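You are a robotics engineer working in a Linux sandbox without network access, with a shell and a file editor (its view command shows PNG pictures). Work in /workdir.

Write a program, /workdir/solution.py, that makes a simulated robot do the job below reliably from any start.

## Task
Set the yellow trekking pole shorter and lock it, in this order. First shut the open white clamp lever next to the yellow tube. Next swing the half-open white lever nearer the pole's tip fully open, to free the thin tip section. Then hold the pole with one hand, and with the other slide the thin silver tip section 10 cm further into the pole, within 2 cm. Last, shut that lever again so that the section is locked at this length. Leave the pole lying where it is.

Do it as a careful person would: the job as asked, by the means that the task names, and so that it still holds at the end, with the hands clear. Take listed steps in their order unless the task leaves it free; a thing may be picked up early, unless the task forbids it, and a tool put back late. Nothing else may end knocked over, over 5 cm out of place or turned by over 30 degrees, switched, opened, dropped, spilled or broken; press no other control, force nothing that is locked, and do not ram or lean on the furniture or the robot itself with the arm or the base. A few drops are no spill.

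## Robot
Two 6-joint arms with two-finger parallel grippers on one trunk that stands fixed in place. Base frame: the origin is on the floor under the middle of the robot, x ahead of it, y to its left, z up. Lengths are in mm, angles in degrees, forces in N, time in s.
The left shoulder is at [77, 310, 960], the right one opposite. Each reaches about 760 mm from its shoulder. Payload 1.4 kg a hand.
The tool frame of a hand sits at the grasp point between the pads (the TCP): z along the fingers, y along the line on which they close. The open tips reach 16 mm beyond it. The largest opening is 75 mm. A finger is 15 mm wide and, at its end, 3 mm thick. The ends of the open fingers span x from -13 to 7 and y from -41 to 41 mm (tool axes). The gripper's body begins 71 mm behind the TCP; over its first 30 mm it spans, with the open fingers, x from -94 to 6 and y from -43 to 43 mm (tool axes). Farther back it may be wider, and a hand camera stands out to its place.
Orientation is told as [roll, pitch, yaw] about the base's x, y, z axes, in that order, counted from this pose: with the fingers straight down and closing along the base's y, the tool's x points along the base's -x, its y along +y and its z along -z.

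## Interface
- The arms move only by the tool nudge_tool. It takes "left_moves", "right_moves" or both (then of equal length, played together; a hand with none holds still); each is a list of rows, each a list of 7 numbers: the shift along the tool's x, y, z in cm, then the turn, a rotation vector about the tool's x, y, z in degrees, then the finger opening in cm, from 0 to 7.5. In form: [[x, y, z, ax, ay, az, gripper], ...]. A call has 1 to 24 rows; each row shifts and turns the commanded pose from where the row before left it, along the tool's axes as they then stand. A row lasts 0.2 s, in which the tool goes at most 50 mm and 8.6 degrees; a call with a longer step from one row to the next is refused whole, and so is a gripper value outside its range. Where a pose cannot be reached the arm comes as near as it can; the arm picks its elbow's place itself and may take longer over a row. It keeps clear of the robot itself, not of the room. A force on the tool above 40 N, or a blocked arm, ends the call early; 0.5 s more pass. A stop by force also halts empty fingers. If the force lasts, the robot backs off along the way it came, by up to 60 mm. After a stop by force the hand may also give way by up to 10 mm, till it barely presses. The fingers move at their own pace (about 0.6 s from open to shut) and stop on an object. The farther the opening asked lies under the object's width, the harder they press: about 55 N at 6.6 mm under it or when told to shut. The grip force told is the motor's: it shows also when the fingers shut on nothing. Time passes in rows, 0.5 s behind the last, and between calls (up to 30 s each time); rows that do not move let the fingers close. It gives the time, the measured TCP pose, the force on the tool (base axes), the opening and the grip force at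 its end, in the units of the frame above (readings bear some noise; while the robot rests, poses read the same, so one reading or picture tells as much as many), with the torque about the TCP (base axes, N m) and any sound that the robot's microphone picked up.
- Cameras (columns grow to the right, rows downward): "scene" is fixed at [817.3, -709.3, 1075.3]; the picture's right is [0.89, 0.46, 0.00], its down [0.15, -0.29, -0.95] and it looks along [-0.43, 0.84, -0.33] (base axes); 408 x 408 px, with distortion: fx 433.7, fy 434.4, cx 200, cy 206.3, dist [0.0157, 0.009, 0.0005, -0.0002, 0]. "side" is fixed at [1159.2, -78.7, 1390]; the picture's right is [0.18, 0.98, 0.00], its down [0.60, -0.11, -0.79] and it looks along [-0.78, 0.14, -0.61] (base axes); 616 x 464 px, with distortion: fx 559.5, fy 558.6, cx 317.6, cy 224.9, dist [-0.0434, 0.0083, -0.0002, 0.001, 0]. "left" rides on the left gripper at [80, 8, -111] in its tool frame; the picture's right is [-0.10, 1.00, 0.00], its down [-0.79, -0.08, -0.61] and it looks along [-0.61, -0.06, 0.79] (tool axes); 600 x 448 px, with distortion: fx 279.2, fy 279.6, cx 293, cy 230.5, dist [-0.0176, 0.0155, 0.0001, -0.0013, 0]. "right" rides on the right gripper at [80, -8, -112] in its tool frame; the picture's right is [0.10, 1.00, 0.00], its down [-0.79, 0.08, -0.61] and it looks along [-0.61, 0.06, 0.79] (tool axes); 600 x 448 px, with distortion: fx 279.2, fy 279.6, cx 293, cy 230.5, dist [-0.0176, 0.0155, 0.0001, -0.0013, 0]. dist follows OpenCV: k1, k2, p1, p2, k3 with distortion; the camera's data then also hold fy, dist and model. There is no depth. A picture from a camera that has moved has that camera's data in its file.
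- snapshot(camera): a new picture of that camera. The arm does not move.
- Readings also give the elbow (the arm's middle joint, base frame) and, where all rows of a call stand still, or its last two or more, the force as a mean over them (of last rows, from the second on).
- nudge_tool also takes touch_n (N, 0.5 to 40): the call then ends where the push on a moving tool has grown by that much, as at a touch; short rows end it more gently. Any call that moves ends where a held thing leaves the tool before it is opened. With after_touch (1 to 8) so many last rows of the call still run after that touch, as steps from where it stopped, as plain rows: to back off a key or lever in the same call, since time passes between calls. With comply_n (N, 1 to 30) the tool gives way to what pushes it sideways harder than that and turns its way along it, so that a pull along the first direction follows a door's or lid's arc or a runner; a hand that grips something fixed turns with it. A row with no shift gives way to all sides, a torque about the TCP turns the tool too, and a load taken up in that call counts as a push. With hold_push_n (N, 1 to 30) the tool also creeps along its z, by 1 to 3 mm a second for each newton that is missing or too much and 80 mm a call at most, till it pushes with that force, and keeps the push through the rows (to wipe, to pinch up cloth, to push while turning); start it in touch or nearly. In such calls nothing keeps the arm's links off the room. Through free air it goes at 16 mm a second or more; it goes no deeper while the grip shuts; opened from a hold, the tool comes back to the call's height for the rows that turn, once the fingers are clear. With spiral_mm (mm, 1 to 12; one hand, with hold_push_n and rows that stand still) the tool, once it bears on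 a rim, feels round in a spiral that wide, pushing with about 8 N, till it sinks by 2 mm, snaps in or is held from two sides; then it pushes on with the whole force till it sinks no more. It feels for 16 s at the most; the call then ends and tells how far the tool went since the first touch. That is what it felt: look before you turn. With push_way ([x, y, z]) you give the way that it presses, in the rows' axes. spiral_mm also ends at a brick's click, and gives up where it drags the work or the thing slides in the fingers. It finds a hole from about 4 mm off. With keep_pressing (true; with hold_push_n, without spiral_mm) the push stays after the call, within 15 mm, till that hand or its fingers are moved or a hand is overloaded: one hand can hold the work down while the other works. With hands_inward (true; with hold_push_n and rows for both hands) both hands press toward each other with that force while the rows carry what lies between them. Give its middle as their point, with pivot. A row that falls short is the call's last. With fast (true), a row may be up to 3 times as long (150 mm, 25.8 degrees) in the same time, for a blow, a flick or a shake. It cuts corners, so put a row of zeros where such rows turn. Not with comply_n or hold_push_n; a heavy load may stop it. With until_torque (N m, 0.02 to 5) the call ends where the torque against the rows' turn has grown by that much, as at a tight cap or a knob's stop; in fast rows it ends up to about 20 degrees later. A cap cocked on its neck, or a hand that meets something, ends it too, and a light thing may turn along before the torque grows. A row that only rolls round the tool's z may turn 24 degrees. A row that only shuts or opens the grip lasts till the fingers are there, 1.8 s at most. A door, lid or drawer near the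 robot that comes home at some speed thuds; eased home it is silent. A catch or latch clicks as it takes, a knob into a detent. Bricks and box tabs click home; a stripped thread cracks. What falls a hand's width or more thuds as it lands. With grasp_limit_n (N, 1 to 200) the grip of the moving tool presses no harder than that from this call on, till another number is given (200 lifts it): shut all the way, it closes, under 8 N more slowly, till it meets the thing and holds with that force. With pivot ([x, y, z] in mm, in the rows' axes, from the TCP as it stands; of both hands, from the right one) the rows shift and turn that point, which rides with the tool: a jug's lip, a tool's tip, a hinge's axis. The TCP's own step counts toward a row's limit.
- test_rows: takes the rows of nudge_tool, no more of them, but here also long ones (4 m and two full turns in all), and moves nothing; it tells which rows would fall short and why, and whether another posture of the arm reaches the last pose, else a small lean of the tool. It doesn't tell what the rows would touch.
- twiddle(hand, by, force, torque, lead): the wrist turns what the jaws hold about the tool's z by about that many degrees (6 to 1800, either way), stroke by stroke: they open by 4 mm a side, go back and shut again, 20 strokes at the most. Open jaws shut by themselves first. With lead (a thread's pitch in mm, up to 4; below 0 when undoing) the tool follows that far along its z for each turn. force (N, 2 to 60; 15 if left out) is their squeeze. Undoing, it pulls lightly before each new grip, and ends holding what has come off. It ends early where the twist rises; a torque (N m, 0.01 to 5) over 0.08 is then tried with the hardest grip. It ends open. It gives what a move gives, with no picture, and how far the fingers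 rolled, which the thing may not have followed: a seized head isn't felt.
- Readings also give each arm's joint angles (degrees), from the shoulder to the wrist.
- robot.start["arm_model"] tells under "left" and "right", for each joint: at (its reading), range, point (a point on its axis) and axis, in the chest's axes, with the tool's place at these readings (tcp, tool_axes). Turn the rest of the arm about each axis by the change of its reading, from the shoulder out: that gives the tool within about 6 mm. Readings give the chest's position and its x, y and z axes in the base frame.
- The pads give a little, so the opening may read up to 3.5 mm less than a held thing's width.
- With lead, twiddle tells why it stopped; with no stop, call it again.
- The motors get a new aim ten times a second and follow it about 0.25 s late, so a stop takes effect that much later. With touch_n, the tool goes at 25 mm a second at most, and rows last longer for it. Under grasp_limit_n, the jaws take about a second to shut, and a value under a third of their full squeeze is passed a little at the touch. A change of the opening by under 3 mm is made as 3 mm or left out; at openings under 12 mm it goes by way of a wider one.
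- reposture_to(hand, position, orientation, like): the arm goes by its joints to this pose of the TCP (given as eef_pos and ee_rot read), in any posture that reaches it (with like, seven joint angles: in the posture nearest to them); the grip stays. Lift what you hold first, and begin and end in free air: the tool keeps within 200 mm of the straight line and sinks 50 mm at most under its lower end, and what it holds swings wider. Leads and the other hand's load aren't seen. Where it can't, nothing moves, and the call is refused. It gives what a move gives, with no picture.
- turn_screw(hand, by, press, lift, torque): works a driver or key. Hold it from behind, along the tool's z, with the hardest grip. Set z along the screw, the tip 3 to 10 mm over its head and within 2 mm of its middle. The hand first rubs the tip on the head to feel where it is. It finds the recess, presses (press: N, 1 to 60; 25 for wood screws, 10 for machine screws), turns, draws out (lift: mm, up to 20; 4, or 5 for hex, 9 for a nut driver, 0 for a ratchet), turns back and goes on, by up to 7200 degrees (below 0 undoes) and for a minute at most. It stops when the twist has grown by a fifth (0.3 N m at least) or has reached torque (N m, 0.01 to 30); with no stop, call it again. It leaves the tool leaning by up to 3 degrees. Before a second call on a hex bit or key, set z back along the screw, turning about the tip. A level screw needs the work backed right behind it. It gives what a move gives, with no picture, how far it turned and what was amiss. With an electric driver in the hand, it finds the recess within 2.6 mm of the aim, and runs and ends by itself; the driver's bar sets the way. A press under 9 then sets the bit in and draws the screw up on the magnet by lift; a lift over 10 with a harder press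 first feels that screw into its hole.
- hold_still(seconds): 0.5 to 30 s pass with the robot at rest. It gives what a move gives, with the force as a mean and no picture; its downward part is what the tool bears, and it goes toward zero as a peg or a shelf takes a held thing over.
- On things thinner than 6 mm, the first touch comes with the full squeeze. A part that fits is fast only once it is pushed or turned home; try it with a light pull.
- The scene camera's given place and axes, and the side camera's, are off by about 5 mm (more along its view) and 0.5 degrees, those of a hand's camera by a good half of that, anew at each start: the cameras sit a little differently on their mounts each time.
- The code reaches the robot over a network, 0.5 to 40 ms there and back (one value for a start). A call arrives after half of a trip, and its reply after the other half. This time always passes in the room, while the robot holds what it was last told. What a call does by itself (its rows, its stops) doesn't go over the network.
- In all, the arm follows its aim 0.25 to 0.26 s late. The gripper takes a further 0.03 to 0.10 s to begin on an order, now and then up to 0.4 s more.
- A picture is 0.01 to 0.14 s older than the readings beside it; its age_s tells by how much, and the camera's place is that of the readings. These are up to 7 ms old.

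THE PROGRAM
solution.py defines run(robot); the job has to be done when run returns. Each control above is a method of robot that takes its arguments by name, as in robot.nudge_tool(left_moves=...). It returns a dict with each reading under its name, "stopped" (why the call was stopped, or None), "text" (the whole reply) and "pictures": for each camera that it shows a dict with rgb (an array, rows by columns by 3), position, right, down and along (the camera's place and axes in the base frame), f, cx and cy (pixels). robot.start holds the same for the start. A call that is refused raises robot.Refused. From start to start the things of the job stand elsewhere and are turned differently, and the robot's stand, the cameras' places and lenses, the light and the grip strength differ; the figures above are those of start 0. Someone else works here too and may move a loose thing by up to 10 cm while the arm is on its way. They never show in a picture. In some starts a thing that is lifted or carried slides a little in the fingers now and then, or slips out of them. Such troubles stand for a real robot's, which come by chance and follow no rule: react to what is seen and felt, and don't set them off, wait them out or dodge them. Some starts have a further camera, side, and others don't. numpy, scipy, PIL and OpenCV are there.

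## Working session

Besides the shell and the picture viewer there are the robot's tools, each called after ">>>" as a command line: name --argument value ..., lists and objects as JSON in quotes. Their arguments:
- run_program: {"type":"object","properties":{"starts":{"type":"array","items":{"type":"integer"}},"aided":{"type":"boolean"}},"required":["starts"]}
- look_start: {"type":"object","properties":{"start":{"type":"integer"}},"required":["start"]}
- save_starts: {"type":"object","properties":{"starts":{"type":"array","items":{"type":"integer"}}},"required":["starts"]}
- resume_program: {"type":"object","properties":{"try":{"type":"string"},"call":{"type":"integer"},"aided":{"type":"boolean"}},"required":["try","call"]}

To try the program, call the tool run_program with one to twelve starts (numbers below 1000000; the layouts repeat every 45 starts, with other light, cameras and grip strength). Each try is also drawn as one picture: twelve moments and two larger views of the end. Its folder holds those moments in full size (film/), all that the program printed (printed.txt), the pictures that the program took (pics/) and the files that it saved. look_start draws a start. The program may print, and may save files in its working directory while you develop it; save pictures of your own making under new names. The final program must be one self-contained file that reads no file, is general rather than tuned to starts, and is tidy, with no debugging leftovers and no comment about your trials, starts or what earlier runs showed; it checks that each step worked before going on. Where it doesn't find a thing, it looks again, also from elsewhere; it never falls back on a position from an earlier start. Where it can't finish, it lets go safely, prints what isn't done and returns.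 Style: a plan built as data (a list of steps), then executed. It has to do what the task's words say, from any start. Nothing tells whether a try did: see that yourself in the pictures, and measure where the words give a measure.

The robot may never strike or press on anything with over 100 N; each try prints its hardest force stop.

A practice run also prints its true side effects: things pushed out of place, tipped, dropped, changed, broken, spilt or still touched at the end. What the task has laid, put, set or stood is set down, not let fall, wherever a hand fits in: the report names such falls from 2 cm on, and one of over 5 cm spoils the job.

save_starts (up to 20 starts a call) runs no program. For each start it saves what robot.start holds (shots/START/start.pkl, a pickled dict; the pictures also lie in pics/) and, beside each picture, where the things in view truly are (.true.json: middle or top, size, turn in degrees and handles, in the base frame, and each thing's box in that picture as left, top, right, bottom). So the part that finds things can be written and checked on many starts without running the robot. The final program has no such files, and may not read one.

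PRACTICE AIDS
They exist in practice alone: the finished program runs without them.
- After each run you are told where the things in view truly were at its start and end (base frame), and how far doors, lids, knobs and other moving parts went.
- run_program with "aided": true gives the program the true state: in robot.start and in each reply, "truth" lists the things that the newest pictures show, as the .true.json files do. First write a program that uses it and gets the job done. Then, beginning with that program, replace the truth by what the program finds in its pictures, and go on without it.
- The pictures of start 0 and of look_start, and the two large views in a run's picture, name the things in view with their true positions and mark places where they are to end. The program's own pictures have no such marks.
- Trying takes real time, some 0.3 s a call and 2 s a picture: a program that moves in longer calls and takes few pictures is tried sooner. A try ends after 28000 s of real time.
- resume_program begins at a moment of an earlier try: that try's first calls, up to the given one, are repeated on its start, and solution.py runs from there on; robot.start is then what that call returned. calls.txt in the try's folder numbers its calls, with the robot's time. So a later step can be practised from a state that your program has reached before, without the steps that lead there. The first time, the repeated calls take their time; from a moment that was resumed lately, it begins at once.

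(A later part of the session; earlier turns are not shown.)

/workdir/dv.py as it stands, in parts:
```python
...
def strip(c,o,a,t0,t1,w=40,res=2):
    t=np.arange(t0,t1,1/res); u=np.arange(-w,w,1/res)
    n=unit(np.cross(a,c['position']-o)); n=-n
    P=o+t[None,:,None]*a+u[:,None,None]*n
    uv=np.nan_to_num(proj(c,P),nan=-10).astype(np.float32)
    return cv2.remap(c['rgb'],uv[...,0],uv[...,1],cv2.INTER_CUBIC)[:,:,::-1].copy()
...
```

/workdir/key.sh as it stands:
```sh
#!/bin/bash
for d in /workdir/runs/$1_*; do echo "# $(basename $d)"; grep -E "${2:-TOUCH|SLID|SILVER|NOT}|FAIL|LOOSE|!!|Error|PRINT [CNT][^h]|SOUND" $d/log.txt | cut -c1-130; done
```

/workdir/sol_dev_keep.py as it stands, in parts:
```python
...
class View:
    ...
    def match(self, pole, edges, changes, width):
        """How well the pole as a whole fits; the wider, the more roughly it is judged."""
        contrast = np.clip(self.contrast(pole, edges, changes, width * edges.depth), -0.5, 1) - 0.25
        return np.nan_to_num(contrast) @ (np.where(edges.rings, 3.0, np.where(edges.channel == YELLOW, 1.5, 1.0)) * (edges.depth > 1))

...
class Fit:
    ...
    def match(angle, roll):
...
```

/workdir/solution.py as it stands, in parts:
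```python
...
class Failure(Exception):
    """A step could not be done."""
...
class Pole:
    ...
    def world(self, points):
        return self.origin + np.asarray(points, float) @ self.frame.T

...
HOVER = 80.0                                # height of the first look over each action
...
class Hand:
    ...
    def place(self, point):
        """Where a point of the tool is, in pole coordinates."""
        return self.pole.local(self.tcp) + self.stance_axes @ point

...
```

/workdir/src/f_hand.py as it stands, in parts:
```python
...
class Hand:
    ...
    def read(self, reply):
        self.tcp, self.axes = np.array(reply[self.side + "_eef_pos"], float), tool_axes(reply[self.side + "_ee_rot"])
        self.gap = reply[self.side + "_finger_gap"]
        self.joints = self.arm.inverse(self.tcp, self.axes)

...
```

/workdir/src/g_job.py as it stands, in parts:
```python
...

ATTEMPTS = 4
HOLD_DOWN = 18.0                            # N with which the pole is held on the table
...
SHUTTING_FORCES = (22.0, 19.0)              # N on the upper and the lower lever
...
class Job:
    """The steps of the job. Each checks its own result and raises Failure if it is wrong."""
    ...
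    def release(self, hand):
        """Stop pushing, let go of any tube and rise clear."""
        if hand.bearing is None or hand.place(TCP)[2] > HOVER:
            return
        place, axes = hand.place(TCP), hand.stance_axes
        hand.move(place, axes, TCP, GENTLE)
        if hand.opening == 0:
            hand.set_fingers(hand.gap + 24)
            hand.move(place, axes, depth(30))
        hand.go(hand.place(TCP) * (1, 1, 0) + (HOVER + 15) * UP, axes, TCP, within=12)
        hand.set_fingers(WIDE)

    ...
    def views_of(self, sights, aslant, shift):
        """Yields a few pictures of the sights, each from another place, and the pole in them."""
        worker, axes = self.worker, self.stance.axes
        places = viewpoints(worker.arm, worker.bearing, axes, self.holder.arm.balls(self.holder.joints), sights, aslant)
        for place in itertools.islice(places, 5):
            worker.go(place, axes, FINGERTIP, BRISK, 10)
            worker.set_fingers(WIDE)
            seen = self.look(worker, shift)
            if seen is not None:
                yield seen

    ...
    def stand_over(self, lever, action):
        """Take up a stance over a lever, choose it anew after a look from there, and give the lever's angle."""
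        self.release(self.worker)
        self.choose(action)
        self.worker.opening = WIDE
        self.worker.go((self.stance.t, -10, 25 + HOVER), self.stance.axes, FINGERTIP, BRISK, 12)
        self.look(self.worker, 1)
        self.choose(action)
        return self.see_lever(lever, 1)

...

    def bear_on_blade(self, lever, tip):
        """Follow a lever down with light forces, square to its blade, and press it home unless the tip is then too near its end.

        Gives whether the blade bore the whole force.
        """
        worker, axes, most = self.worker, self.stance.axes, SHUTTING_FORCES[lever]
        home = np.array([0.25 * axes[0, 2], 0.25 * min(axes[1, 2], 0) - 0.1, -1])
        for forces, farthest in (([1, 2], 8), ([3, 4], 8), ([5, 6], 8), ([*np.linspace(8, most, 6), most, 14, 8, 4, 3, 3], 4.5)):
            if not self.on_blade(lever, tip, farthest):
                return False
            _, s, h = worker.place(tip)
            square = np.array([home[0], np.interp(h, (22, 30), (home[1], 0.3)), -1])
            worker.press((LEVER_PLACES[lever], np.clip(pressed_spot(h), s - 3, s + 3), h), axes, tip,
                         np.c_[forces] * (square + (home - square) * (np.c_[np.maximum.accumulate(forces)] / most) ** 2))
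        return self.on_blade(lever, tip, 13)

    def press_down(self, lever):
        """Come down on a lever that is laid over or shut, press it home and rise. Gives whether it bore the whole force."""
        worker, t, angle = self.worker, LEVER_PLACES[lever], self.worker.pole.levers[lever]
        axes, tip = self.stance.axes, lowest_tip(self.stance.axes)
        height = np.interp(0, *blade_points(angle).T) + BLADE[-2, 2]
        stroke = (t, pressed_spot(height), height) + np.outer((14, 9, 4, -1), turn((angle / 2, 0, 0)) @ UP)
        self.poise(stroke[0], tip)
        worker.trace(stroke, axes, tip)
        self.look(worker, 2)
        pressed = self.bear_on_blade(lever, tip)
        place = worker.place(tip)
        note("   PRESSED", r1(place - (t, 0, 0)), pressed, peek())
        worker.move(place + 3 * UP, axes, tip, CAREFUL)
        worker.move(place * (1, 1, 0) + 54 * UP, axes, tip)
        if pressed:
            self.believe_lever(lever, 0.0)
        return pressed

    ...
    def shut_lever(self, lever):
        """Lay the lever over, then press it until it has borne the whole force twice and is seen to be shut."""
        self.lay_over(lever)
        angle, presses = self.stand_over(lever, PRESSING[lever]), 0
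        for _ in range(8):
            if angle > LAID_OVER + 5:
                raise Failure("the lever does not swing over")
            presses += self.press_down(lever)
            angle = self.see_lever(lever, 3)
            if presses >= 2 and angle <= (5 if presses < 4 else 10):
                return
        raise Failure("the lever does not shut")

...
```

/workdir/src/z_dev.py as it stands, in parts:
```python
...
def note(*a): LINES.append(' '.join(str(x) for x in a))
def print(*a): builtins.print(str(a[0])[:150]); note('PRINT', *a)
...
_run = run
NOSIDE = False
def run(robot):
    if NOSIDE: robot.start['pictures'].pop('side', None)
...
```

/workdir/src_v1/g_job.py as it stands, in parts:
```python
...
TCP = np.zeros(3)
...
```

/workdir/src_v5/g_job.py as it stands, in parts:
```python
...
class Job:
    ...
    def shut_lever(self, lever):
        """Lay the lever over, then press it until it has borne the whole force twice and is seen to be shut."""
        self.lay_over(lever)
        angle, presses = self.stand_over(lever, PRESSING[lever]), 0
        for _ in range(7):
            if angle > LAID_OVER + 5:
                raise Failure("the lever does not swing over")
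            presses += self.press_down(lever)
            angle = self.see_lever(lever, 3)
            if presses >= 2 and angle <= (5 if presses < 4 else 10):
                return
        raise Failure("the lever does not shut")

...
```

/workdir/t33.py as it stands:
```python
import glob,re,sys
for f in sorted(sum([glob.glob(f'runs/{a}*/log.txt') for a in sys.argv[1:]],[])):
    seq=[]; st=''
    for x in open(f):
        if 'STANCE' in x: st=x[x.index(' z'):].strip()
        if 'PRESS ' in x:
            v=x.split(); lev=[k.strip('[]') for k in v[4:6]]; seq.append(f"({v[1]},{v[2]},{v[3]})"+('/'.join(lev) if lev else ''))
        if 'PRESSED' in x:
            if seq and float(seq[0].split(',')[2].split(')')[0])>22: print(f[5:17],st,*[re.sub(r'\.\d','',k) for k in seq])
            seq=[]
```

>>> run_program --starts '[161,168,141,178,147,155]' --aided true

```text
start 161: the program ran to its end; ended at 401 s after 250 calls; force stops 0; side effects: none; picture: runs/029_start161/film.png
truly, at the start (base frame, mm): pole eight upper lever middle [209.0, 263.0, 742.0], turned to 110.0 degrees (shut 0.0, open 110.0); pole eight lower lever middle [263.0, 127.0, 742.0], turned to 60.0 degrees (shut 0.0, open 110.0); number eight trekking pole middle [151.0, 485.0, 729.0], turned -71.0 degrees; pole eight lower section middle [288.0, 95.0, 721.0], slid to 200.0 (shut 0.0, open 330.0); pole eight middle section middle [218.0, 299.0, 722.0], slid to 100.0 (shut 0.0, open 340.0); pole eight upper thumb nut middle [212.0, 265.0, 712.0], turned to 360.0 degrees (shut 0.0, open 540.0); wrist strap middle [439.0, 469.0, 715.0]; wrist strap middle [513.0, 426.0, 716.0]; wrist strap middle [529.0, 505.0, 730.0]; wrist strap middle [574.0, 382.0, 716.0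]; wrist strap middle [588.0, 453.0, 730.0]; spares drawer middle [521.0, 62.0, 593.0], slid to 0.0 (shut 0.0, open 300.0)
truly, at the end (base frame, mm): pole eight upper lever middle [221.0, 268.0, 735.0], turned to -0.0 degrees (shut 0.0, open 110.0); pole eight lower lever middle [268.0, 129.0, 734.0], turned to -0.0 degrees (shut 0.0, open 110.0); number eight trekking pole middle [152.0, 487.0, 729.0], turned -71.0 degrees; pole eight lower section middle [257.0, 188.0, 721.0], slid to 102.3 (shut 0.0, open 330.0); pole eight lower thumb nut middle [260.0, 127.0, 711.0], turned to 360.0 degrees (shut 0.0, open 540.0); wrist strap middle [87.0, 686.0, 727.0]; pole eight middle section middle [218.0, 300.0, 722.0], slid to 100.1 (shut 0.0, open 340.0); tool drawer middle [141.0, 442.0, 593.0], slid to 0.0 (shut 0.0, open 300.0); pole eight upper thumb nut middle [212.0, 266.0, 712.0], turned to 360.0 degrees (shut 0.0, open 540.0); wrist strap middle [439.0, 469.0, 715.0]; spares drawer middle [521.0, 62.0, 593.0], slid to 0.0 (shut 0.0, open 300.0); wrist strap middle [513.0, 426.0, 716.0]; wrist strap middle [666.0, 158.0, 724.0]; wrist strap middle [529.0, 505.0, 730.0]; wrist strap middle [595.0, 306.0, 715.0]; wrist strap middle [574.0, 382.0, 716.0]
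truly, parts that move: pole eight upper lever turns from 0 (shut) to 110 (open) degrees: 110 at the start, -0 to 110 on the way, -0 at the end; pole eight lower lever turns from 0 (shut) to 110 (open) degrees: 60 at the start, -0 to 110 on the way, -0 at the end; pole eight lower section slides from 0 (shut) to 330 (open) mm: 200 at the start, 102.3 to 200 on the way, 102.3 at the end; pole eight middle section slides from 0 (shut) to 340 (open) mm: 100 at the start, 100 to 100.1 on the way, 100.1 at the end; pole eight upper thumb nut turns from 0 (shut) to 540 (open) degrees: 360 at the start, 360 to 360 on the way, 360 at the end; spares drawer slides from 0 (shut) to 300 (open) mm: 0 at the start, 0 to 0 on the way, 0 at the end; tool drawer slides from 0 (shut) to 300 (open) mm: 0 at the start, 0 to 0 on the way, 0 at the end; pole eight lower thumb nut turns from 0 (shut) to 540 (open) degrees: 360 at the start, 360 to 360 on the way, 360 at the end
The pole is set shorter and locked.

start 168: the program ran to its end; ended at 456 s after 294 calls; force stops 0; side effects: none; picture: runs/029_start168/film.png
truly, at the start (base frame, mm): pole eight upper lever middle [490.0, 210.0, 742.0], turned to 110.0 degrees (shut 0.0, open 110.0); pole eight lower lever middle [553.0, 343.0, 742.0], turned to 60.0 degrees (shut 0.0, open 110.0); number eight trekking pole middle [367.0, 16.0, 729.0], turned 62.0 degrees; pole eight lower section middle [560.0, 383.0, 721.0], slid to 200.0 (shut 0.0, open 330.0); wrist strap middle [266.0, -167.0, 727.0]; pole eight middle section middle [458.0, 192.0, 722.0], slid to 100.0 (shut 0.0, open 340.0); wrist strap middle [593.0, 71.0, 715.0]; wrist strap middle [614.0, -12.0, 716.0]; wrist strap middle [587.0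, -154.0, 715.0]; tool drawer middle [362.0, 262.0, 593.0], slid to 0.0 (shut 0.0, open 300.0); wrist strap middle [626.0, -86.0, 716.0]; spares drawer middle [362.0, -275.0, 593.0], slid to 0.0 (shut 0.0, open 300.0); wrist strap middle [532.0, -310.0, 724.0]; wrist strap middle [681.0, 32.0, 730.0]; wrist strap middle [686.0, -45.0, 730.0]
truly, at the end (base frame, mm): pole eight upper lever middle [477.0, 214.0, 735.0], turned to -0.0 degrees (shut 0.0, open 110.0); pole eight lower lever middle [548.0, 344.0, 734.0], turned to -0.0 degrees (shut 0.0, open 110.0); number eight trekking pole middle [364.0, 16.0, 729.0], turned 62.0 degrees; pole eight lower section middle [514.0, 299.0, 721.0], slid to 106.9 (shut 0.0, open 330.0); pole eight upper thumb nut middle [485.0, 209.0, 712.0], turned to 360.0 degrees (shut 0.0, open 540.0); pole eight middle section middle [456.0, 191.0, 722.0], slid to 100.5 (shut 0.0, open 340.0); wrist strap middle [262.0, -167.0, 727.0]; wrist strap middle [593.0, 71.0, 715.0]; wrist strap middle [614.0, -12.0, 716.0]; wrist strap middle [681.0, 32.0, 730.0]; wrist strap middle [626.0, -86.0, 716.0]; wrist strap middle [587.0, -154.0, 715.0]; wrist strap middle [686.0, -45.0, 730.0]; number one trekking pole middle [884.0, 74.0, 732.0], turned 2.0 degrees; wrist strap middle [532.0, -310.0, 724.0]; wrist strap middle [624.0, -245.0, 716.0]
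truly, parts that move: pole eight upper lever turns from 0 (shut) to 110 (open) degrees: 110 at the start, -0 to 110 on the way, -0 at the end; pole eight lower lever turns from 0 (shut) to 110 (open) degrees: 60 at the start, -0 to 110 on the way, -0 at the end; pole eight lower section slides from 0 (shut) to 330 (open) mm: 200 at the start, 106.9 to 202.4 on the way, 106.9 at the end; pole eight middle section slides from 0 (shut) to 340 (open) mm: 100 at the start, 100 to 100.5 on the way, 100.5 at the end; tool drawer slides from 0 (shut) to 300 (open) mm: 0 at the start, 0 to 0 on the way, 0 at the end; spares drawer slides from 0 (shut) to 300 (open) mm: 0 at the start, 0 to 0 on the way, 0 at the end; pole eight upper thumb nut turns from 0 (shut) to 540 (open) degrees: 360 at the start, 360 to 360 on the way, 360 at the end; pole eight lower thumb nut turns from 0 (shut) to 540 (open) degrees: 360 at the start, 360 to 360 on the way, 360 at the end
The pole is set shorter and locked.

start 141: the program ran to its end; ended at 452 s after 301 calls; force stops 0; side effects: none; picture: runs/029_start141/film.png
truly, at the start (base frame, mm): pole eight upper lever middle [475.0, -134.0, 737.0], turned to 110.0 degrees (shut 0.0, open 110.0); pole eight lower lever middle [456.0, 12.0, 734.0], turned to 60.0 degrees (shut 0.0, open 110.0); number eight trekking pole middle [476.0, -363.0, 726.0], turned 94.0 degrees; pole eight lower section middle [440.0, 49.0, 713.0], slid to 200.0 (shut 0.0, open 330.0); wrist strap middle [288.0, -564.0, 716.0]; wrist strap middle [214.0, -576.0, 716.0]; wrist strap middle [145.0, -537.0, 715.0]; wrist strap middle [254.0, -636.0, 730.0]; wrist strap middle [371.0, -543.0, 715.0]; wrist strap middle [332.0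, -631.0, 730.0]; wrist strap middle [54.0, -574.0, 716.0]; wrist strap middle [178.0, -701.0, 729.0]; pole eight middle section middle [457.0, -166.0, 717.0], slid to 100.0 (shut 0.0, open 340.0); wrist strap middle [491.0, -572.0, 727.0]; wrist strap middle [-10.0, -482.0, 724.0]; wrist strap middle [16.0, -611.0, 726.0]
truly, at the end (base frame, mm): pole eight upper lever middle [473.0, -134.0, 730.0], turned to -0.0 degrees (shut 0.0, open 110.0); pole eight lower lever middle [467.0, 13.0, 727.0], turned to -0.0 degrees (shut 0.0, open 110.0); number eight trekking pole middle [476.0, -363.0, 726.0], turned 92.0 degrees; pole eight lower section middle [461.0, -45.0, 715.0], slid to 103.6 (shut 0.0, open 330.0); pole eight lower thumb nut middle [476.0, 12.0, 704.0], turned to 360.0 degrees (shut 0.0, open 540.0); pole eight middle section middle [466.0, -165.0, 717.0], slid to 100.0 (shut 0.0, open 340.0); wrist strap middle [484.0, -572.0, 727.0]; wrist strap middle [371.0, -543.0, 715.0]; tool drawer middle [562.0, -312.0, 593.0], slid to 0.0 (shut 0.0, open 300.0); cross screwdriver middle [460.0, -270.0, 582.0], turned -176.0 degrees; wrist strap middle [288.0, -564.0, 716.0]; wrist strap middle [332.0, -631.0, 730.0]; pliers middle [688.0, -283.0, 575.0], turned -172.0 degrees; wrist strap middle [214.0, -576.0, 716.0]; wrist strap middle [254.0, -636.0, 730.0]; wrist strap middle [145.0, -537.0, 715.0]
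truly, parts that move: pole eight upper lever turns from 0 (shut) to 110 (open) degrees: 110 at the start, -0 to 110 on the way, -0 at the end; pole eight lower lever turns from 0 (shut) to 110 (open) degrees: 60 at the start, -0 to 110 on the way, -0 at the end; pole eight lower section slides from 0 (shut) to 330 (open) mm: 200 at the start, 103.6 to 200 on the way, 103.6 at the end; pole eight middle section slides from 0 (shut) to 340 (open) mm: 100 at the start, 100 to 100 on the way, 100 at the end; tool drawer slides from 0 (shut) to 300 (open) mm: 0 at the start, 0 to 0 on the way, 0 at the end; pole eight upper thumb nut turns from 0 (shut) to 540 (open) degrees: 360 at the start, 360 to 360 on the way, 360 at the end; pole eight lower thumb nut turns from 0 (shut) to 540 (open) degrees: 360 at the start, 360 to 360 on the way, 360 at the end; new lock lever handle turns from 0 (shut) to 110 (open) degrees: 110 at the start, 110 to 110 on the way, 110 at the end
The pole is set shorter and locked.

start 178: the program ran to its end; ended at 417 s after 259 calls; force stops 0; side effects: none; picture: runs/029_start178/film.png
truly, at the start (base frame, mm): pole eight upper lever middle [496.0, 31.0, 736.0], turned to 110.0 degrees (shut 0.0, open 110.0); pole eight lower lever middle [460.0, -112.0, 734.0], turned to 60.0 degrees (shut 0.0, open 110.0); number eight trekking pole middle [579.0, 245.0, 726.0], turned -107.0 degrees; pole eight lower section middle [462.0, -152.0, 713.0], slid to 200.0 (shut 0.0, open 330.0); pole eight upper thumb nut middle [500.0, 31.0, 706.0], turned to 360.0 degrees (shut 0.0, open 540.0); pole eight middle section middle [524.0, 54.0, 717.0], slid to 100.0 (shut 0.0, open 340.0); wrist strap middle [642.0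, 445.0, 726.0]
truly, at the end (base frame, mm): pole eight upper lever middle [512.0, 29.0, 729.0], turned to -0.0 degrees (shut 0.0, open 110.0); pole eight lower lever middle [465.0, -110.0, 727.0], turned to -0.0 degrees (shut 0.0, open 110.0); number eight trekking pole middle [591.0, 244.0, 726.0], turned -109.0 degrees; pole eight lower section middle [492.0, -57.0, 715.0], slid to 103.6 (shut 0.0, open 330.0); pole eight lower thumb nut middle [457.0, -106.0, 703.0], turned to 360.0 degrees (shut 0.0, open 540.0); pole eight middle section middle [530.0, 56.0, 717.0], slid to 100.0 (shut 0.0, open 340.0); tool drawer middle [601.0, 194.0, 593.0], slid to 0.0 (shut 0.0, open 300.0); pole eight upper thumb nut middle [505.0, 33.0, 706.0], turned to 360.0 degrees (shut 0.0, open 540.0); wrist strap middle [660.0, 443.0, 726.0]; wrist strap middle [899.0, 222.0, 715.0]; wrist strap middle [973.0, 178.0, 716.0]; wrist strap middle [989.0, 257.0, 730.0]
truly, parts that move: pole eight upper lever turns from 0 (shut) to 110 (open) degrees: 110 at the start, -0 to 110 on the way, -0 at the end; pole eight lower lever turns from 0 (shut) to 110 (open) degrees: 60 at the start, -0 to 110 on the way, -0 at the end; pole eight lower section slides from 0 (shut) to 330 (open) mm: 200 at the start, 103.6 to 200 on the way, 103.6 at the end; pole eight upper thumb nut turns from 0 (shut) to 540 (open) degrees: 360 at the start, 360 to 360 on the way, 360 at the end; pole eight middle section slides from 0 (shut) to 340 (open) mm: 100 at the start, 100 to 100 on the way, 100 at the end; tool drawer slides from 0 (shut) to 300 (open) mm: 0 at the start, 0 to 0 on the way, 0 at the end; pole eight lower thumb nut turns from 0 (shut) to 540 (open) degrees: 360 at the start, 360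 to 360 on the way, 360 at the end
The pole is set shorter and locked.

start 147: the program ran to its end; ended at 370 s after 239 calls; force stops 0; side effects: none; picture: runs/029_start147/film.png
truly, at the start (base frame, mm): pole eight upper lever middle [527.0, -27.0, 742.0], turned to 110.0 degrees (shut 0.0, open 110.0); pole eight lower lever middle [551.0, -172.0, 742.0], turned to 60.0 degrees (shut 0.0, open 110.0); number eight trekking pole middle [517.0, 202.0, 729.0], turned -83.0 degrees; pole eight lower section middle [569.0, -209.0, 721.0], slid to 200.0 (shut 0.0, open 330.0); pole eight middle section middle [543.0, 6.0, 722.0], slid to 100.0 (shut 0.0, open 340.0); pole eight upper thumb nut middle [530.0, -26.0, 712.0], turned to 360.0 degrees (shut 0.0, open 540.0); pole eight lower thumb nut middle [548.0, -172.0, 711.0], turned to 360.0 degrees (shut 0.0, open 540.0); wrist strap middle [632.0, -260.0, 724.0]; spares drawer middle [462.0, -225.0, 593.0], slid to 0.0 (shut 0.0, open 300.0); wrist strap middle [693.0, 121.0, 715.0]; wrist strap middle [714.0, 38.0, 716.0]; tool drawer middle [462.0, 312.0, 593.0], slid to 0.0 (shut 0.0, open 300.0); wrist strap middle [687.0, -104.0, 715.0]; wrist strap middle [495.0, 410.0, 727.0]; wrist strap middle [726.0, -36.0, 716.0]
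truly, at the end (base frame, mm): pole eight upper lever middle [539.0, -24.0, 735.0], turned to -0.0 degrees (shut 0.0, open 110.0); pole eight lower lever middle [556.0, -170.0, 734.0], turned to -0.0 degrees (shut 0.0, open 110.0); number eight trekking pole middle [516.0, 204.0, 729.0], turned -83.0 degrees; pole eight lower section middle [558.0, -115.0, 721.0], slid to 106.4 (shut 0.0, open 330.0); wrist strap middle [630.0, -255.0, 723.0]; pole eight lower thumb nut middle [547.0, -171.0, 711.0], turned to 360.0 degrees (shut 0.0, open 540.0); wrist strap middle [724.0, -195.0, 716.0]; wrist strap middle [687.0, -104.0, 715.0]; wrist strap middle [761.0, -234.0, 726.0]; wrist strap middle [494.0, 411.0, 727.0]; wrist strap middle [693.0, 121.0, 715.0]; pole eight middle section middle [543.0, 7.0, 722.0], slid to 100.4 (shut 0.0, open 340.0); pole eight upper thumb nut middle [530.0, -25.0, 712.0], turned to 360.0 degrees (shut 0.0, open 540.0); number twelve trekking pole middle [818.0, -372.0, 731.0], turned -31.0 degrees; wrist strap middle [726.0, -36.0, 716.0]; wrist strap middle [714.0, 38.0, 716.0]
truly, parts that move: pole eight upper lever turns from 0 (shut) to 110 (open) degrees: 110 at the start, -0 to 110 on the way, -0 at the end; pole eight lower lever turns from 0 (shut) to 110 (open) degrees: 60 at the start, -0 to 110 on the way, -0 at the end; pole eight lower section slides from 0 (shut) to 330 (open) mm: 200 at the start, 106.4 to 200.1 on the way, 106.4 at the end; pole eight middle section slides from 0 (shut) to 340 (open) mm: 100 at the start, 100 to 100.4 on the way, 100.4 at the end; pole eight upper thumb nut turns from 0 (shut) to 540 (open) degrees: 360 at the start, 360 to 360 on the way, 360 at the end; pole eight lower thumb nut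 turns from 0 (shut) to 540 (open) degrees: 360 at the start, 360 to 360 on the way, 360 at the end; spares drawer slides from 0 (shut) to 300 (open) mm: 0 at the start, 0 to 0 on the way, 0 at the end; tool drawer slides from 0 (shut) to 300 (open) mm: 0 at the start, 0 to 0 on the way, 0 at the end
The pole is set shorter and locked.

start 155: the program ran to its end; ended at 655 s after 398 calls; force stops 1, the hardest at 40 N; side effects: none; picture: runs/029_start155/film.png
truly, at the start (base frame, mm): pole eight upper lever middle [593.0, 66.0, 742.0], turned to 110.0 degrees (shut 0.0, open 110.0); pole eight lower lever middle [556.0, 209.0, 742.0], turned to 60.0 degrees (shut 0.0, open 110.0); number eight trekking pole middle [621.0, -161.0, 729.0], turned 101.0 degrees; pole eight lower section middle [536.0, 244.0, 721.0], slid to 200.0 (shut 0.0, open 330.0); pole eight middle section middle [579.0, 32.0, 722.0], slid to 100.0 (shut 0.0, open 340.0)
truly, at the end (base frame, mm): pole eight upper lever middle [595.0, 62.0, 735.0], turned to -0.0 degrees (shut 0.0, open 110.0); pole eight lower lever middle [573.0, 208.0, 734.0], turned to -0.0 degrees (shut 0.0, open 110.0); number eight trekking pole middle [623.0, -165.0, 729.0], turned 98.0 degrees; pole eight lower section middle [574.0, 147.0, 721.0], slid to 101.1 (shut 0.0, open 330.0); wrist strap middle [729.0, -57.0, 715.0]; pole one lower section middle [718.0, 375.0, 726.0], slid to -0.0 (shut 0.0, open 330.0); number one trekking pole middle [725.0, 234.0, 732.0], turned 92.0 degrees; pole eight middle section middle [591.0, 31.0, 722.0], slid to 100.2 (shut 0.0, open 340.0); wrist strap middle [651.0, -372.0, 727.0]; pole one upper lever middle [723.0, 464.0, 739.0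], turned to -0.0 degrees (shut 0.0, open 110.0); number two trekking pole middle [765.0, 237.0, 732.0], turned 92.0 degrees; wrist strap middle [812.0, -36.0, 716.0]; wrist strap middle [768.0, 31.0, 730.0]; pole two upper lever middle [762.0, 470.0, 739.0], turned to -0.0 degrees (shut 0.0, open 110.0); number three trekking pole middle [802.0, 242.0, 733.0], turned 92.0 degrees; pole four middle section middle [836.0, 332.0, 730.0], slid to 0.0 (shut 0.0, open 340.0)
truly, parts that move: pole eight upper lever turns from 0 (shut) to 110 (open) degrees: 110 at the start, -0 to 110 on the way, -0 at the end; pole eight lower lever turns from 0 (shut) to 110 (open) degrees: 60 at the start, -0 to 110 on the way, -0 at the end; pole eight lower section slides from 0 (shut) to 330 (open) mm: 200 at the start, 101.1 to 200 on the way, 101.1 at the end; pole eight middle section slides from 0 (shut) to 340 (open) mm: 100 at the start, 100 to 100.2 on the way, 100.2 at the end; pole one middle section slides from 0 (shut) to 340 (open) mm: 27 at the start, 27 to 27 on the way, 27 at the end; pole one lower section slides from 0 (shut) to 330 (open) mm: -0 at the start, -0 to -0 on the way, -0 at the end; pole two middle section slides from 0 (shut) to 340 (open) mm: 0 at the start, 0 to 0 on the way, 0 at the end; pole three middle section slides from 0 (shut) to 340 (open) mm: 0 at the start, 0 to 0 on the way, 0 at the end
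Could not shut the upper lever: stopped in row 13 (left hand): the force on the tool passed its limit at 40 N (the readings are from after the stop); 
The pole is set shorter and locked.
```

```bash
cd /workdir && python t33.py 029 | cut -c1-140; f=runs/029_start155/log.txt; n=$(grep -n '  !! ' $f | head -1 | cut -d: -f1); sed -n "$((n-22)),$((n+4))p" $f | cut -c1-260; ./key.sh 029 "XXXX"
```

```text
029_start141 z -0.3 -0.2 -0.9 (-0,-1,33)43/60 (-1,3,31)38/60 (-1,6,26)27/60 (-0,8,23)22/60
029_start141 z -0.3 -0.2 -0.9 (-0,-1,25)22/60 (-0,-0,24)22/60 (-0,0,23)22/60 (-0,1,22)20/60 (1,1,18)-0/60
029_start141 z 0.0 -0.1 -1.0 (-0,0,31)-0/36 (-0,3,30)-0/32 (-0,5,26)-0/27 (0,7,22)-0/19
029_start141 z 0.0 -0.1 -1.0 (0,0,24)-0/19 (0,1,23)-0/19 (1,0,23)-0/19 (1,1,22)-0/17 (1,1,18)-0/-0
029_start147 z -0.4 0.3 -0.9 (-0,1,30)38/60 (0,1,30)38/60 (1,1,29)36/60 (1,4,25)26/60 (1,4,19)-0/60
029_start147 z -0.4 0.3 -0.9 (-1,4,24)-0/60 (3,-3,17)-0/60 (2,-4,16)-0/60 (2,-4,15)-0/60 (2,-4,17)-0/60
029_start147 z -0.2 0.2 -1.0 (-0,-0,30)-0/39 (0,-0,30)-0/39 (0,1,28)-0/34 (-0,1,26)-0/30 (1,-6,20)-0/-0
029_start155 z -0.2 -0.4 -0.9 (-0,0,35)43/60 (0,3,32)38/60 (0,7,27)27/60 (0,9,20)15/60
029_start155 z -0.2 -0.4 -0.9 (-0,0,22)14/60 (1,-0,22)14/60 (1,-0,21)14/60 (2,-0,20)12/60 (1,1,17)-0/60
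029_start155 z -0.1 -0.3 -0.9 (0,1,35)-0/45 (0,5,32)-0/38 (1,8,27)-0/28
029_start155 z -0.1 -0.3 -0.9 (0,-0,27)-0/27 (-0,0,27)-0/27 (0,1,26)-0/25 (0,2,24)-0/21 (1,3,18)-0/-0
029_start161 z -0.7 0.1 -0.7 (-2,-0,34)41/60 (0,0,32)40/60 (0,3,29)33/60 (0,3,26)29/60 (1,4,18)-0/60
029_start161 z -0.2 0.0 -1.0 (-0,-0,31)-0/38 (0,1,31)-0/37 (0,3,28)-0/31 (-0,3,24)-0/24 (3,-1,19)-0/-0
029_start168 z -0.1 -0.1 -1.0 (-1,1,31)40/60 (0,3,30)40/60 (0,6,25)30/60 (0,7,21)22/60
029_start168 z -0.1 -0.1 -1.0 (-0,0,23)21/60 (-1,0,23)21/60 (-0,-0,23)21/60 (-1,0,22)20/60 (-0,2,17)-0/60
029_start168 z 0.0 -0.2 -1.0 (-0,2,33)-0/39 (-0,4,31)-0/38 (0,7,28)-0/30 (0,9,22)-0/20
029_start168 z 0.0 -0.2 -1.0 (0,-0,24)-0/20 (0,1,24)-0/20 (0,0,24)-0/19 (-0,0,22)-0/18 (-0,4,19)-0/-0
029_start178 z -0.4 0.1 -0.9 (-1,-0,31)35/60 (-0,1,30)35/60 (0,3,28)31/60 (0,4,25)26/60 (1,4,18)-0/60
029_start178 z -0.1 0.0 -1.0 (-1,1,31)-0/34 (0,3,30)-0/34 (0,4,28)-0/30 (0,7,24)-0/21
029_start178 z -0.1 0.0 -1.0 (-0,1,25)-0/21 (-0,1,25)-0/21 (0,2,23)-0/18 (-0,2,22)-0/16 (-0,-1,18)-0/-0
   PRESS 1.9 -0.5 21.8 [14 60 200 100]
   PRESS 2.1 -0.2 20.3 [12 60 200 100]
   PRESS 1.0 1.0 17.1 [-0 60 200 100]
   PRESSED 1.0 1.0 17.1 True [-0 60 200 100]
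  96 l to 1.0 1.0 20.1 | at -1.2 -0.4 19.2 | F -2.6 -5.7 -3.6 | o -220.5 7.1 9.6 | dq 0.0 -1.0 -0.1 -0.1 -0.2 0.1
  97 l to 1.0 1.0 54.0 | at 1.5 1.8 50.7 | F 1.5 2.7 -2.3 | o -220.4 7.1 9.6 | dq 0.1 -0.9 -0.7 0.5 -0.3 -0.1
  98 l to 74.0 0.0 72.1 | at 75.2 -0.2 69.6 | F -2.8 -3.9 -1.5 | o -220.4 7.1 9.6 | dq -0.1 -0.8 -0.1 0.1 -0.2 -0.4
  99 l fingers 75 -> 74.7
100 l LOOK m=85 sh=0.64 jump -0.9 0.5 0.4 sd 5.6 6.4 6.0 skew -0.6 0.3 -1.0 [-0 60 200 100] 
   LEVER 0 0.0 0.41 [-0 60 200 100] view 0.4 0.6 0.7
  101 l fingers 8 -> 7.0
  102 l to 0.0 2.0 58.0 | at -0.2 2.4 58.7 | F 4.3 5.2 1.2 | o -220.5 7.2 9.6 | dq 0.3 0.7 -0.5 0.3 0.4 0.3
  103 l to 0.0 2.0 31.8 | at -0.8 1.2 33.4 | F 0.8 0.4 0.6 | o -220.5 7.2 9.6 | dq 0.3 0.7 0.5 -0.5 0.4 0.4
104 l LOOK-c m=78 sh=0.59 jump 0.7 -0.6 -0.1 sd 5.3 5.8 5.6 skew -0.6 0.5 -1.0 [-0 60 200 100] 
  105 l to 0.0 2.0 26.8 | at 1.6 2.6 25.6 | F 0.9 1.1 0.5 | o -220.5 7.2 9.6 | dq 0.3 0.7 0.3 -0.6 0.1 0.2
  106 l to -1.1 1.6 21.8 | at 0.9 1.6 21.7 | F 3.1 4.1 0.3 | o -220.5 7.2 9.6 | dq 0.4 0.7 -0.1 -0.9 0.3 0.4
  107 l to -1.7 1.8 16.8 | at -0.1 1.1 17.3 | F 2.8 2.9 2.0 | o -220.5 7.2 9.6 | dq 0.4 0.7 0.1 -0.9 0.3 0.4
108 l LOOK-c m=53 sh=0.58 jump 0.4 0.5 0.0 sd 2.6 2.9 2.8 skew -0.7 0.5 -1.0 [-0 60 200 100] 
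   PRESS 0.3 1.6 17.3 [-0 60 200 100]
   PRESS 2.0 0.8 16.8 [-0 60 200 100]
   PRESS 2.8 0.9 16.3 [-0 60 200 100]
   PRESS 3.0 0.3 15.9 [-0 60 200 100]
  !! 116 clock: 187.4 left_eef_pos: [570.0, 50.7, 749.0] left_ee_rot: [-20.5, -19.4, 28.1] left_force: [2.0, -1.1, 0.5] left_wrist_torque: [-0.13, -0.07, 0.0] left_finger_gap: 7.0 left_grip_force: 0.0 left_joint angles: [23.2, 61.9, 0.0, 67.4, 22.8, 91.4, 47.4
PRINT Could not shut the upper lever: stopped in row 13 (left hand): the force on the tool passed its limit at 40 N (the readings are from after the stop); the commanded pose is now the measured one
  117 l to -9.9 3.9 30.3 | at -8.9 3.9 29.6 | F -0.0 0.1 1.4 | o -220.4 2.9 13.8 | dq 0.0 -0.0 -0.0 -0.1 -0.3 0.0
  118 l to -8.9 3.9 95.0 | at -5.4 6.0 86.3 | F -0.3 -0.8 -2.1 | o -220.4 2.9 13.8 | dq -0.1 -1.9 0.2 -0.6 -0.3 -0.0
  119 l fingers 75 -> 74.8
# 029_start141
# 029_start147
# 029_start155
  !! 116 clock: 187.4 left_eef_pos: [570.0, 50.7, 749.0] left_ee_rot: [-20.5, -19.4, 28.1] left_force: [2.0, -1.1, 0.5] left_wrist
PRINT Could not shut the upper lever: stopped in row 13 (left hand): the force on the tool passed its limit at 40 N (the readings 
# 029_start161
# 029_start168
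# 029_start178
```

```bash
cd /workdir && python - <<'E'
import glob,re,collections
C=collections.defaultdict(list); P=[]
for f in sorted(glob.glob('runs/02*/log.txt')):
    L=open(f).read().split('\n'); first=set()
    for i,x in enumerate(L):
        m=re.match(r'\s+LEVER (\d) (\S+) (\S+) \[(\S+) (\S+)',x)
        if m and float(m[3])>0.3:
            k=int(m[1]); tr=abs(float(m[4+k].strip(']')))
            if tr<30 or tr>100: C[round(tr)].append(int(float(m[2])))
for k in sorted(C): print(k,dict(collections.Counter(C[k])))
E
grep -h "PRESSED.*True" runs/02[5-9]*/log.txt | awk '{print $6,$7}' | sort | uniq -c
```

```text
0 {0: 102, 5: 7, 10: 1}
1 {5: 1}
11 {10: 1}
14 {10: 1}
18 {20: 1, 10: 2}
19 {10: 1}
20 {15: 5, 20: 1, 35: 1}
21 {15: 1, 25: 1}
22 {20: 1, 15: 1}
24 {20: 1}
27 {20: 1, 25: 1}
110 {110: 62, 105: 4, 100: 5}
     34 [-0 -0
     37 [-0 60
```

```bash
cd /workdir && python - <<'E'
p='src/g_job.py'; s=open(p).read()
def rep(a,b):
    global s
    assert s.count(a)==1,(a,s.count(a)); s=s.replace(a,b)
rep("def bear_on_blade(self, lever, tip):","def bear_on_blade(self, lever, tip, most):")
rep("worker, axes, most = self.worker, self.stance.axes, SHUTTING_FORCES[lever]","worker, axes = self.worker, self.stance.axes")
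rep("def press_down(self, lever):","def press_down(self, lever, force):")
rep("pressed = self.bear_on_blade(lever, tip)","pressed = self.bear_on_blade(lever, tip, force)")
rep('''"""Lay the lever over, then press it until it has borne the whole force twice and is seen to be shut."""''',
    '''"""Lay the lever over, then press it, a little harder each time, until it has borne the whole force and is seen to be shut."""''')
rep("presses += self.press_down(lever)","presses += self.press_down(lever, SHUTTING_FORCES[lever] + min(presses, 3) * 1.5)")
rep("if presses >= 2 and angle <= (5 if presses < 4 else 10):","if presses and angle <= 5 * (presses // 2):")
rep("""        self.release(self.worker)
        self.release(self.holder)
""","""        for hand in filter(None, (self.worker, self.holder)):
            self.release(hand)
""")
rep("if hand.bearing is None or hand.place(TCP)[2] > HOVER:","if hand.place(TCP)[2] > HOVER:")
rep("for _ in range(8):\n            if angle > LAID","for _ in range(7):\n            if angle > LAID")
rep("ATTEMPTS = 4","ATTEMPTS = 5")
open(p,'w').write(s)
p='src/z_dev.py'; s=open(p).read()
s=s.replace("NOSIDE = False\n","""NOSIDE = False; FAULTS = []
_survey = Job.survey
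def survey(job):
    p = _survey(job)
    if not FAULTS: return p
    f = FAULTS.pop(0); note('FAULT', f)
    if f is None: raise Failure('injected')
    return replace(p, origin=p.world([f[0], f[1], 0]))
Job.survey = survey
""")
open(p,'w').write(s)
E
cat > build.sh <<'E'
#!/bin/bash
cd /workdir
if [ "$1" != final ]; then cat src/[a-g]_*.py src/z_dev.py > solution.py; else cat src/[a-g]_*.py | grep -vE '^\s*note\(' > solution.py; fi
python -c "import ast;ast.parse(open('solution.py').read())"
E
./build.sh; printf "PEEK = True\nFAULTS += [None, (0, 70), (-75, 0), (30, -35)]\n" >> solution.py
```

```text
(no output)
```

>>> run_program --starts '[167,175]' --aided true

```text
start 167: the program ran to its end; ended at 405 s after 258 calls; force stops 0; side effects: none; picture: runs/030_start167/film.png
truly, at the start (base frame, mm): pole eight upper lever middle [588.0, -46.0, 742.0], turned to 110.0 degrees (shut 0.0, open 110.0); pole eight lower lever middle [582.0, 101.0, 742.0], turned to 60.0 degrees (shut 0.0, open 110.0); number eight trekking pole middle [569.0, -275.0, 728.0], turned 89.0 degrees; pole eight lower section middle [569.0, 139.0, 721.0], slid to 200.0 (shut 0.0, open 330.0); pole eight middle section middle [568.0, -77.0, 722.0], slid to 100.0 (shut 0.0, open 340.0); pole eight lower thumb nut middle [586.0, 100.0, 711.0], turned to 360.0 degrees (shut 0.0, open 540.0)
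truly, at the end (base frame, mm): pole eight upper lever middle [577.0, -46.0, 735.0], turned to -0.0 degrees (shut 0.0, open 110.0); pole eight lower lever middle [579.0, 101.0, 734.0], turned to -0.0 degrees (shut 0.0, open 110.0); number eight trekking pole middle [568.0, -275.0, 728.0], turned 89.0 degrees; pole eight lower section middle [570.0, 41.0, 721.0], slid to 101.8 (shut 0.0, open 330.0); pole eight lower thumb nut middle [588.0, 100.0, 711.0], turned to 360.0 degrees (shut 0.0, open 540.0); pole eight upper thumb nut middle [585.0, -47.0, 711.0], turned to 360.0 degrees (shut 0.0, open 540.0); number one trekking pole middle [775.0, 184.0, 732.0], turned 92.0 degrees; pole eight middle section middle [569.0, -77.0, 722.0], slid to 99.9 (shut 0.0, open 340.0); wrist strap middle [562.0, -485.0, 725.0]; number two trekking pole middle [815.0, 187.0, 732.0], turned 92.0 degrees; number three trekking pole middle [852.0, 192.0, 733.0], turned 92.0 degrees; wrist strap middle [779.0, -107.0, 715.0]; wrist strap middle [818.0, -19.0, 730.0]; pole three middle section middle [847.0, 287.0, 726.0], slid to 0.0 (shut 0.0, open 340.0); number four trekking pole middle [892.0, 189.0, 735.0], turned 92.0 degrees; pole one upper lever middle [773.0, 414.0, 739.0], turned to -0.0 degrees (shut 0.0, open 110.0)
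truly, parts that move: pole eight upper lever turns from 0 (shut) to 110 (open) degrees: 110 at the start, -0 to 110 on the way, -0 at the end; pole eight lower lever turns from 0 (shut) to 110 (open) degrees: 60 at the start, -0 to 110 on the way, -0 at the end; pole eight lower section slides from 0 (shut) to 330 (open) mm: 200 at the start, 101.8 to 200 on the way, 101.8 at the end; pole eight middle section slides from 0 (shut) to 340 (open) mm: 100 at the start, 99.9 to 100 on the way, 99.9 at the end; pole eight lower thumb nut turns from 0 (shut) to 540 (open) degrees: 360 at the start, 360 to 360 on the way, 360 at the end; pole one middle section slides from 0 (shut) to 340 (open) mm: 27 at the start, 27 to 27 on the way, 27 at the end; pole one lower section slides from 0 (shut) to 330 (open) mm: -0 at the start, -0 to -0 on the way, -0 at the end; pole eight upper thumb nut turns from 0 (shut) to 540 (open) degrees: 360 at the start, 360 to 360 on the way, 360 at the end
Could not take hold of the pole: injected
The pole is set shorter and locked.

start 175: the program ran to its end; ended at 362 s after 220 calls; force stops 0; side effects: none; picture: runs/030_start175/film.png
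truly, at the start (base frame, mm): pole eight upper lever middle [485.0, 97.0, 741.0], turned to 110.0 degrees (shut 0.0, open 110.0); pole eight lower lever middle [511.0, -48.0, 741.0], turned to 60.0 degrees (shut 0.0, open 110.0); number eight trekking pole middle [473.0, 326.0, 729.0], turned -83.0 degrees; pole eight lower section middle [529.0, -84.0, 720.0], slid to 200.0 (shut 0.0, open 330.0); wrist strap middle [449.0, 534.0, 727.0]; pole eight lower thumb nut middle [507.0, -48.0, 710.0], turned to 360.0 degrees (shut 0.0, open 540.0); pole eight middle section middle [501.0, 130.0, 721.0], slid to 100.0 (shut 0.0, open 340.0)
truly, at the end (base frame, mm): pole eight upper lever middle [500.0, 101.0, 734.0], turned to -0.0 degrees (shut 0.0, open 110.0); pole eight lower lever middle [519.0, -45.0, 734.0], turned to -0.0 degrees (shut 0.0, open 110.0); number eight trekking pole middle [476.0, 329.0, 729.0], turned -83.0 degrees; pole eight lower section middle [519.0, 18.0, 721.0], slid to 99.4 (shut 0.0, open 330.0); pole eight lower thumb nut middle [510.0, -45.0, 710.0], turned to 360.0 degrees (shut 0.0, open 540.0); pole eight middle section middle [504.0, 132.0, 721.0], slid to 100.0 (shut 0.0, open 340.0); tool drawer middle [459.0, 336.0, 593.0], slid to 0.0 (shut 0.0, open 300.0); wrist strap middle [452.0, 537.0, 727.0]; pole eight upper thumb nut middle [492.0, 101.0, 711.0], turned to 360.0 degrees (shut 0.0, open 540.0); wrist strap middle [758.0, 363.0, 715.0]; new lock lever handle middle [722.0, 42.0, 577.0], turned to 110.0 degrees (shut 0.0, open 110.0); spare tip cap middle [771.0, -21.0, 586.0], turned -45.0 degrees; wrist strap middle [831.0, 319.0, 716.0]; spare tip cap middle [829.0, -62.0, 586.0], turned -45.0 degrees; spares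 drawer middle [839.0, -44.0, 593.0], slid to 0.0 (shut 0.0, open 300.0); wrist strap middle [848.0, 398.0, 730.0]
truly, parts that move: pole eight upper lever turns from 0 (shut) to 110 (open) degrees: 110 at the start, -0 to 110 on the way, -0 at the end; pole eight lower lever turns from 0 (shut) to 110 (open) degrees: 60 at the start, -0 to 110 on the way, -0 at the end; pole eight lower section slides from 0 (shut) to 330 (open) mm: 200 at the start, 99.4 to 200 on the way, 99.4 at the end; pole eight lower thumb nut turns from 0 (shut) to 540 (open) degrees: 360 at the start, 360 to 360 on the way, 360 at the end; pole eight middle section slides from 0 (shut) to 340 (open) mm: 100 at the start, 100 to 100 on the way, 100 at the end; tool drawer slides from 0 (shut) to 300 (open) mm: 0 at the start, 0 to 0 on the way, 0 at the end; spares drawer slides from 0 (shut) to 300 (open) mm: 0 at the start, 0 to 0 on the way, 0 at the end; pole eight upper thumb nut turns from 0 (shut) to 540 (open) degrees: 360 at the start, 360 to 360 on the way, 360 at the end
Could not take hold of the pole: injected
The pole is set shorter and locked.
```

```bash
cd /workdir && for s in 167 175; do grep -E "FAULT|LOOK" runs/030_start$s/log.txt | head -8 | cut -c1-130; done; ./build.sh; printf "PEEK = True\nFAULTS += [(-80, 20)]\n" >> solution.py
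```

```text
FAULT None
FAULT (0, 70)
13 r LOOK m=5 sh=0.38 jump 9.5 52.6 -14.0 sd 25.7 32.0 31.1 skew 1.1 0.0 0.6 [110 60 200 100] LOOSE
15 r LOOK m=36 sh=0.75 jump -1.9 17.5 10.2 sd 5.8 8.6 15.3 skew -0.2 -0.0 1.3 [110 60 200 100] 
18 r LOOK m=39 sh=0.73 jump -0.5 -0.7 -0.2 sd 4.1 5.5 5.6 skew 0.0 -0.2 1.5 [110 60 200 100] 
38 l LOOK m=41 sh=0.54 jump 4.5 73.5 0.1 sd 26.6 26.6 24.6 skew 2.0 0.2 0.8 [110 60 200 100] LOOSE
40 l LOOK m=63 sh=0.66 jump -1.5 0.7 3.8 sd 5.9 5.4 7.3 skew 1.9 0.5 0.0 [110 60 200 100] 
42 l LOOK m=59 sh=0.61 jump 0.0 0.3 2.2 sd 10.0 9.8 9.7 skew 1.6 0.9 0.1 [110 60 200 100] 
FAULT None
FAULT (0, 70)
13 l LOOK m=22 sh=0.90 jump 4.1 72.9 -5.2 sd 25.6 32.2 31.3 skew 1.6 -0.1 0.3 [110 60 200 100] LOOSE
15 l LOOK m=48 sh=0.96 jump -11.5 1.5 13.0 sd 15.7 10.8 23.2 skew 1.7 -0.6 0.2 [110 60 200 100] 
18 l LOOK m=41 sh=0.81 jump 1.9 -0.6 2.5 sd 6.1 5.2 14.0 skew 2.0 -0.4 0.3 [110 60 200 100] 
31 r LOOK m=15 sh=0.36 jump -11.1 65.6 11.5 sd 26.6 26.6 24.7 skew 1.9 0.4 -0.2 [110 60 200 100] LOOSE
33 r LOOK m=68 sh=0.83 jump -1.0 6.0 1.6 sd 5.5 5.7 6.1 skew 1.5 0.8 0.1 [110 60 200 100] 
37 r LOOK-c m=49 sh=0.83 jump 0.5 1.2 -0.4 sd 6.4 6.2 6.7 skew 1.2 1.1 -0.1 [110 60 200 100] 
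```

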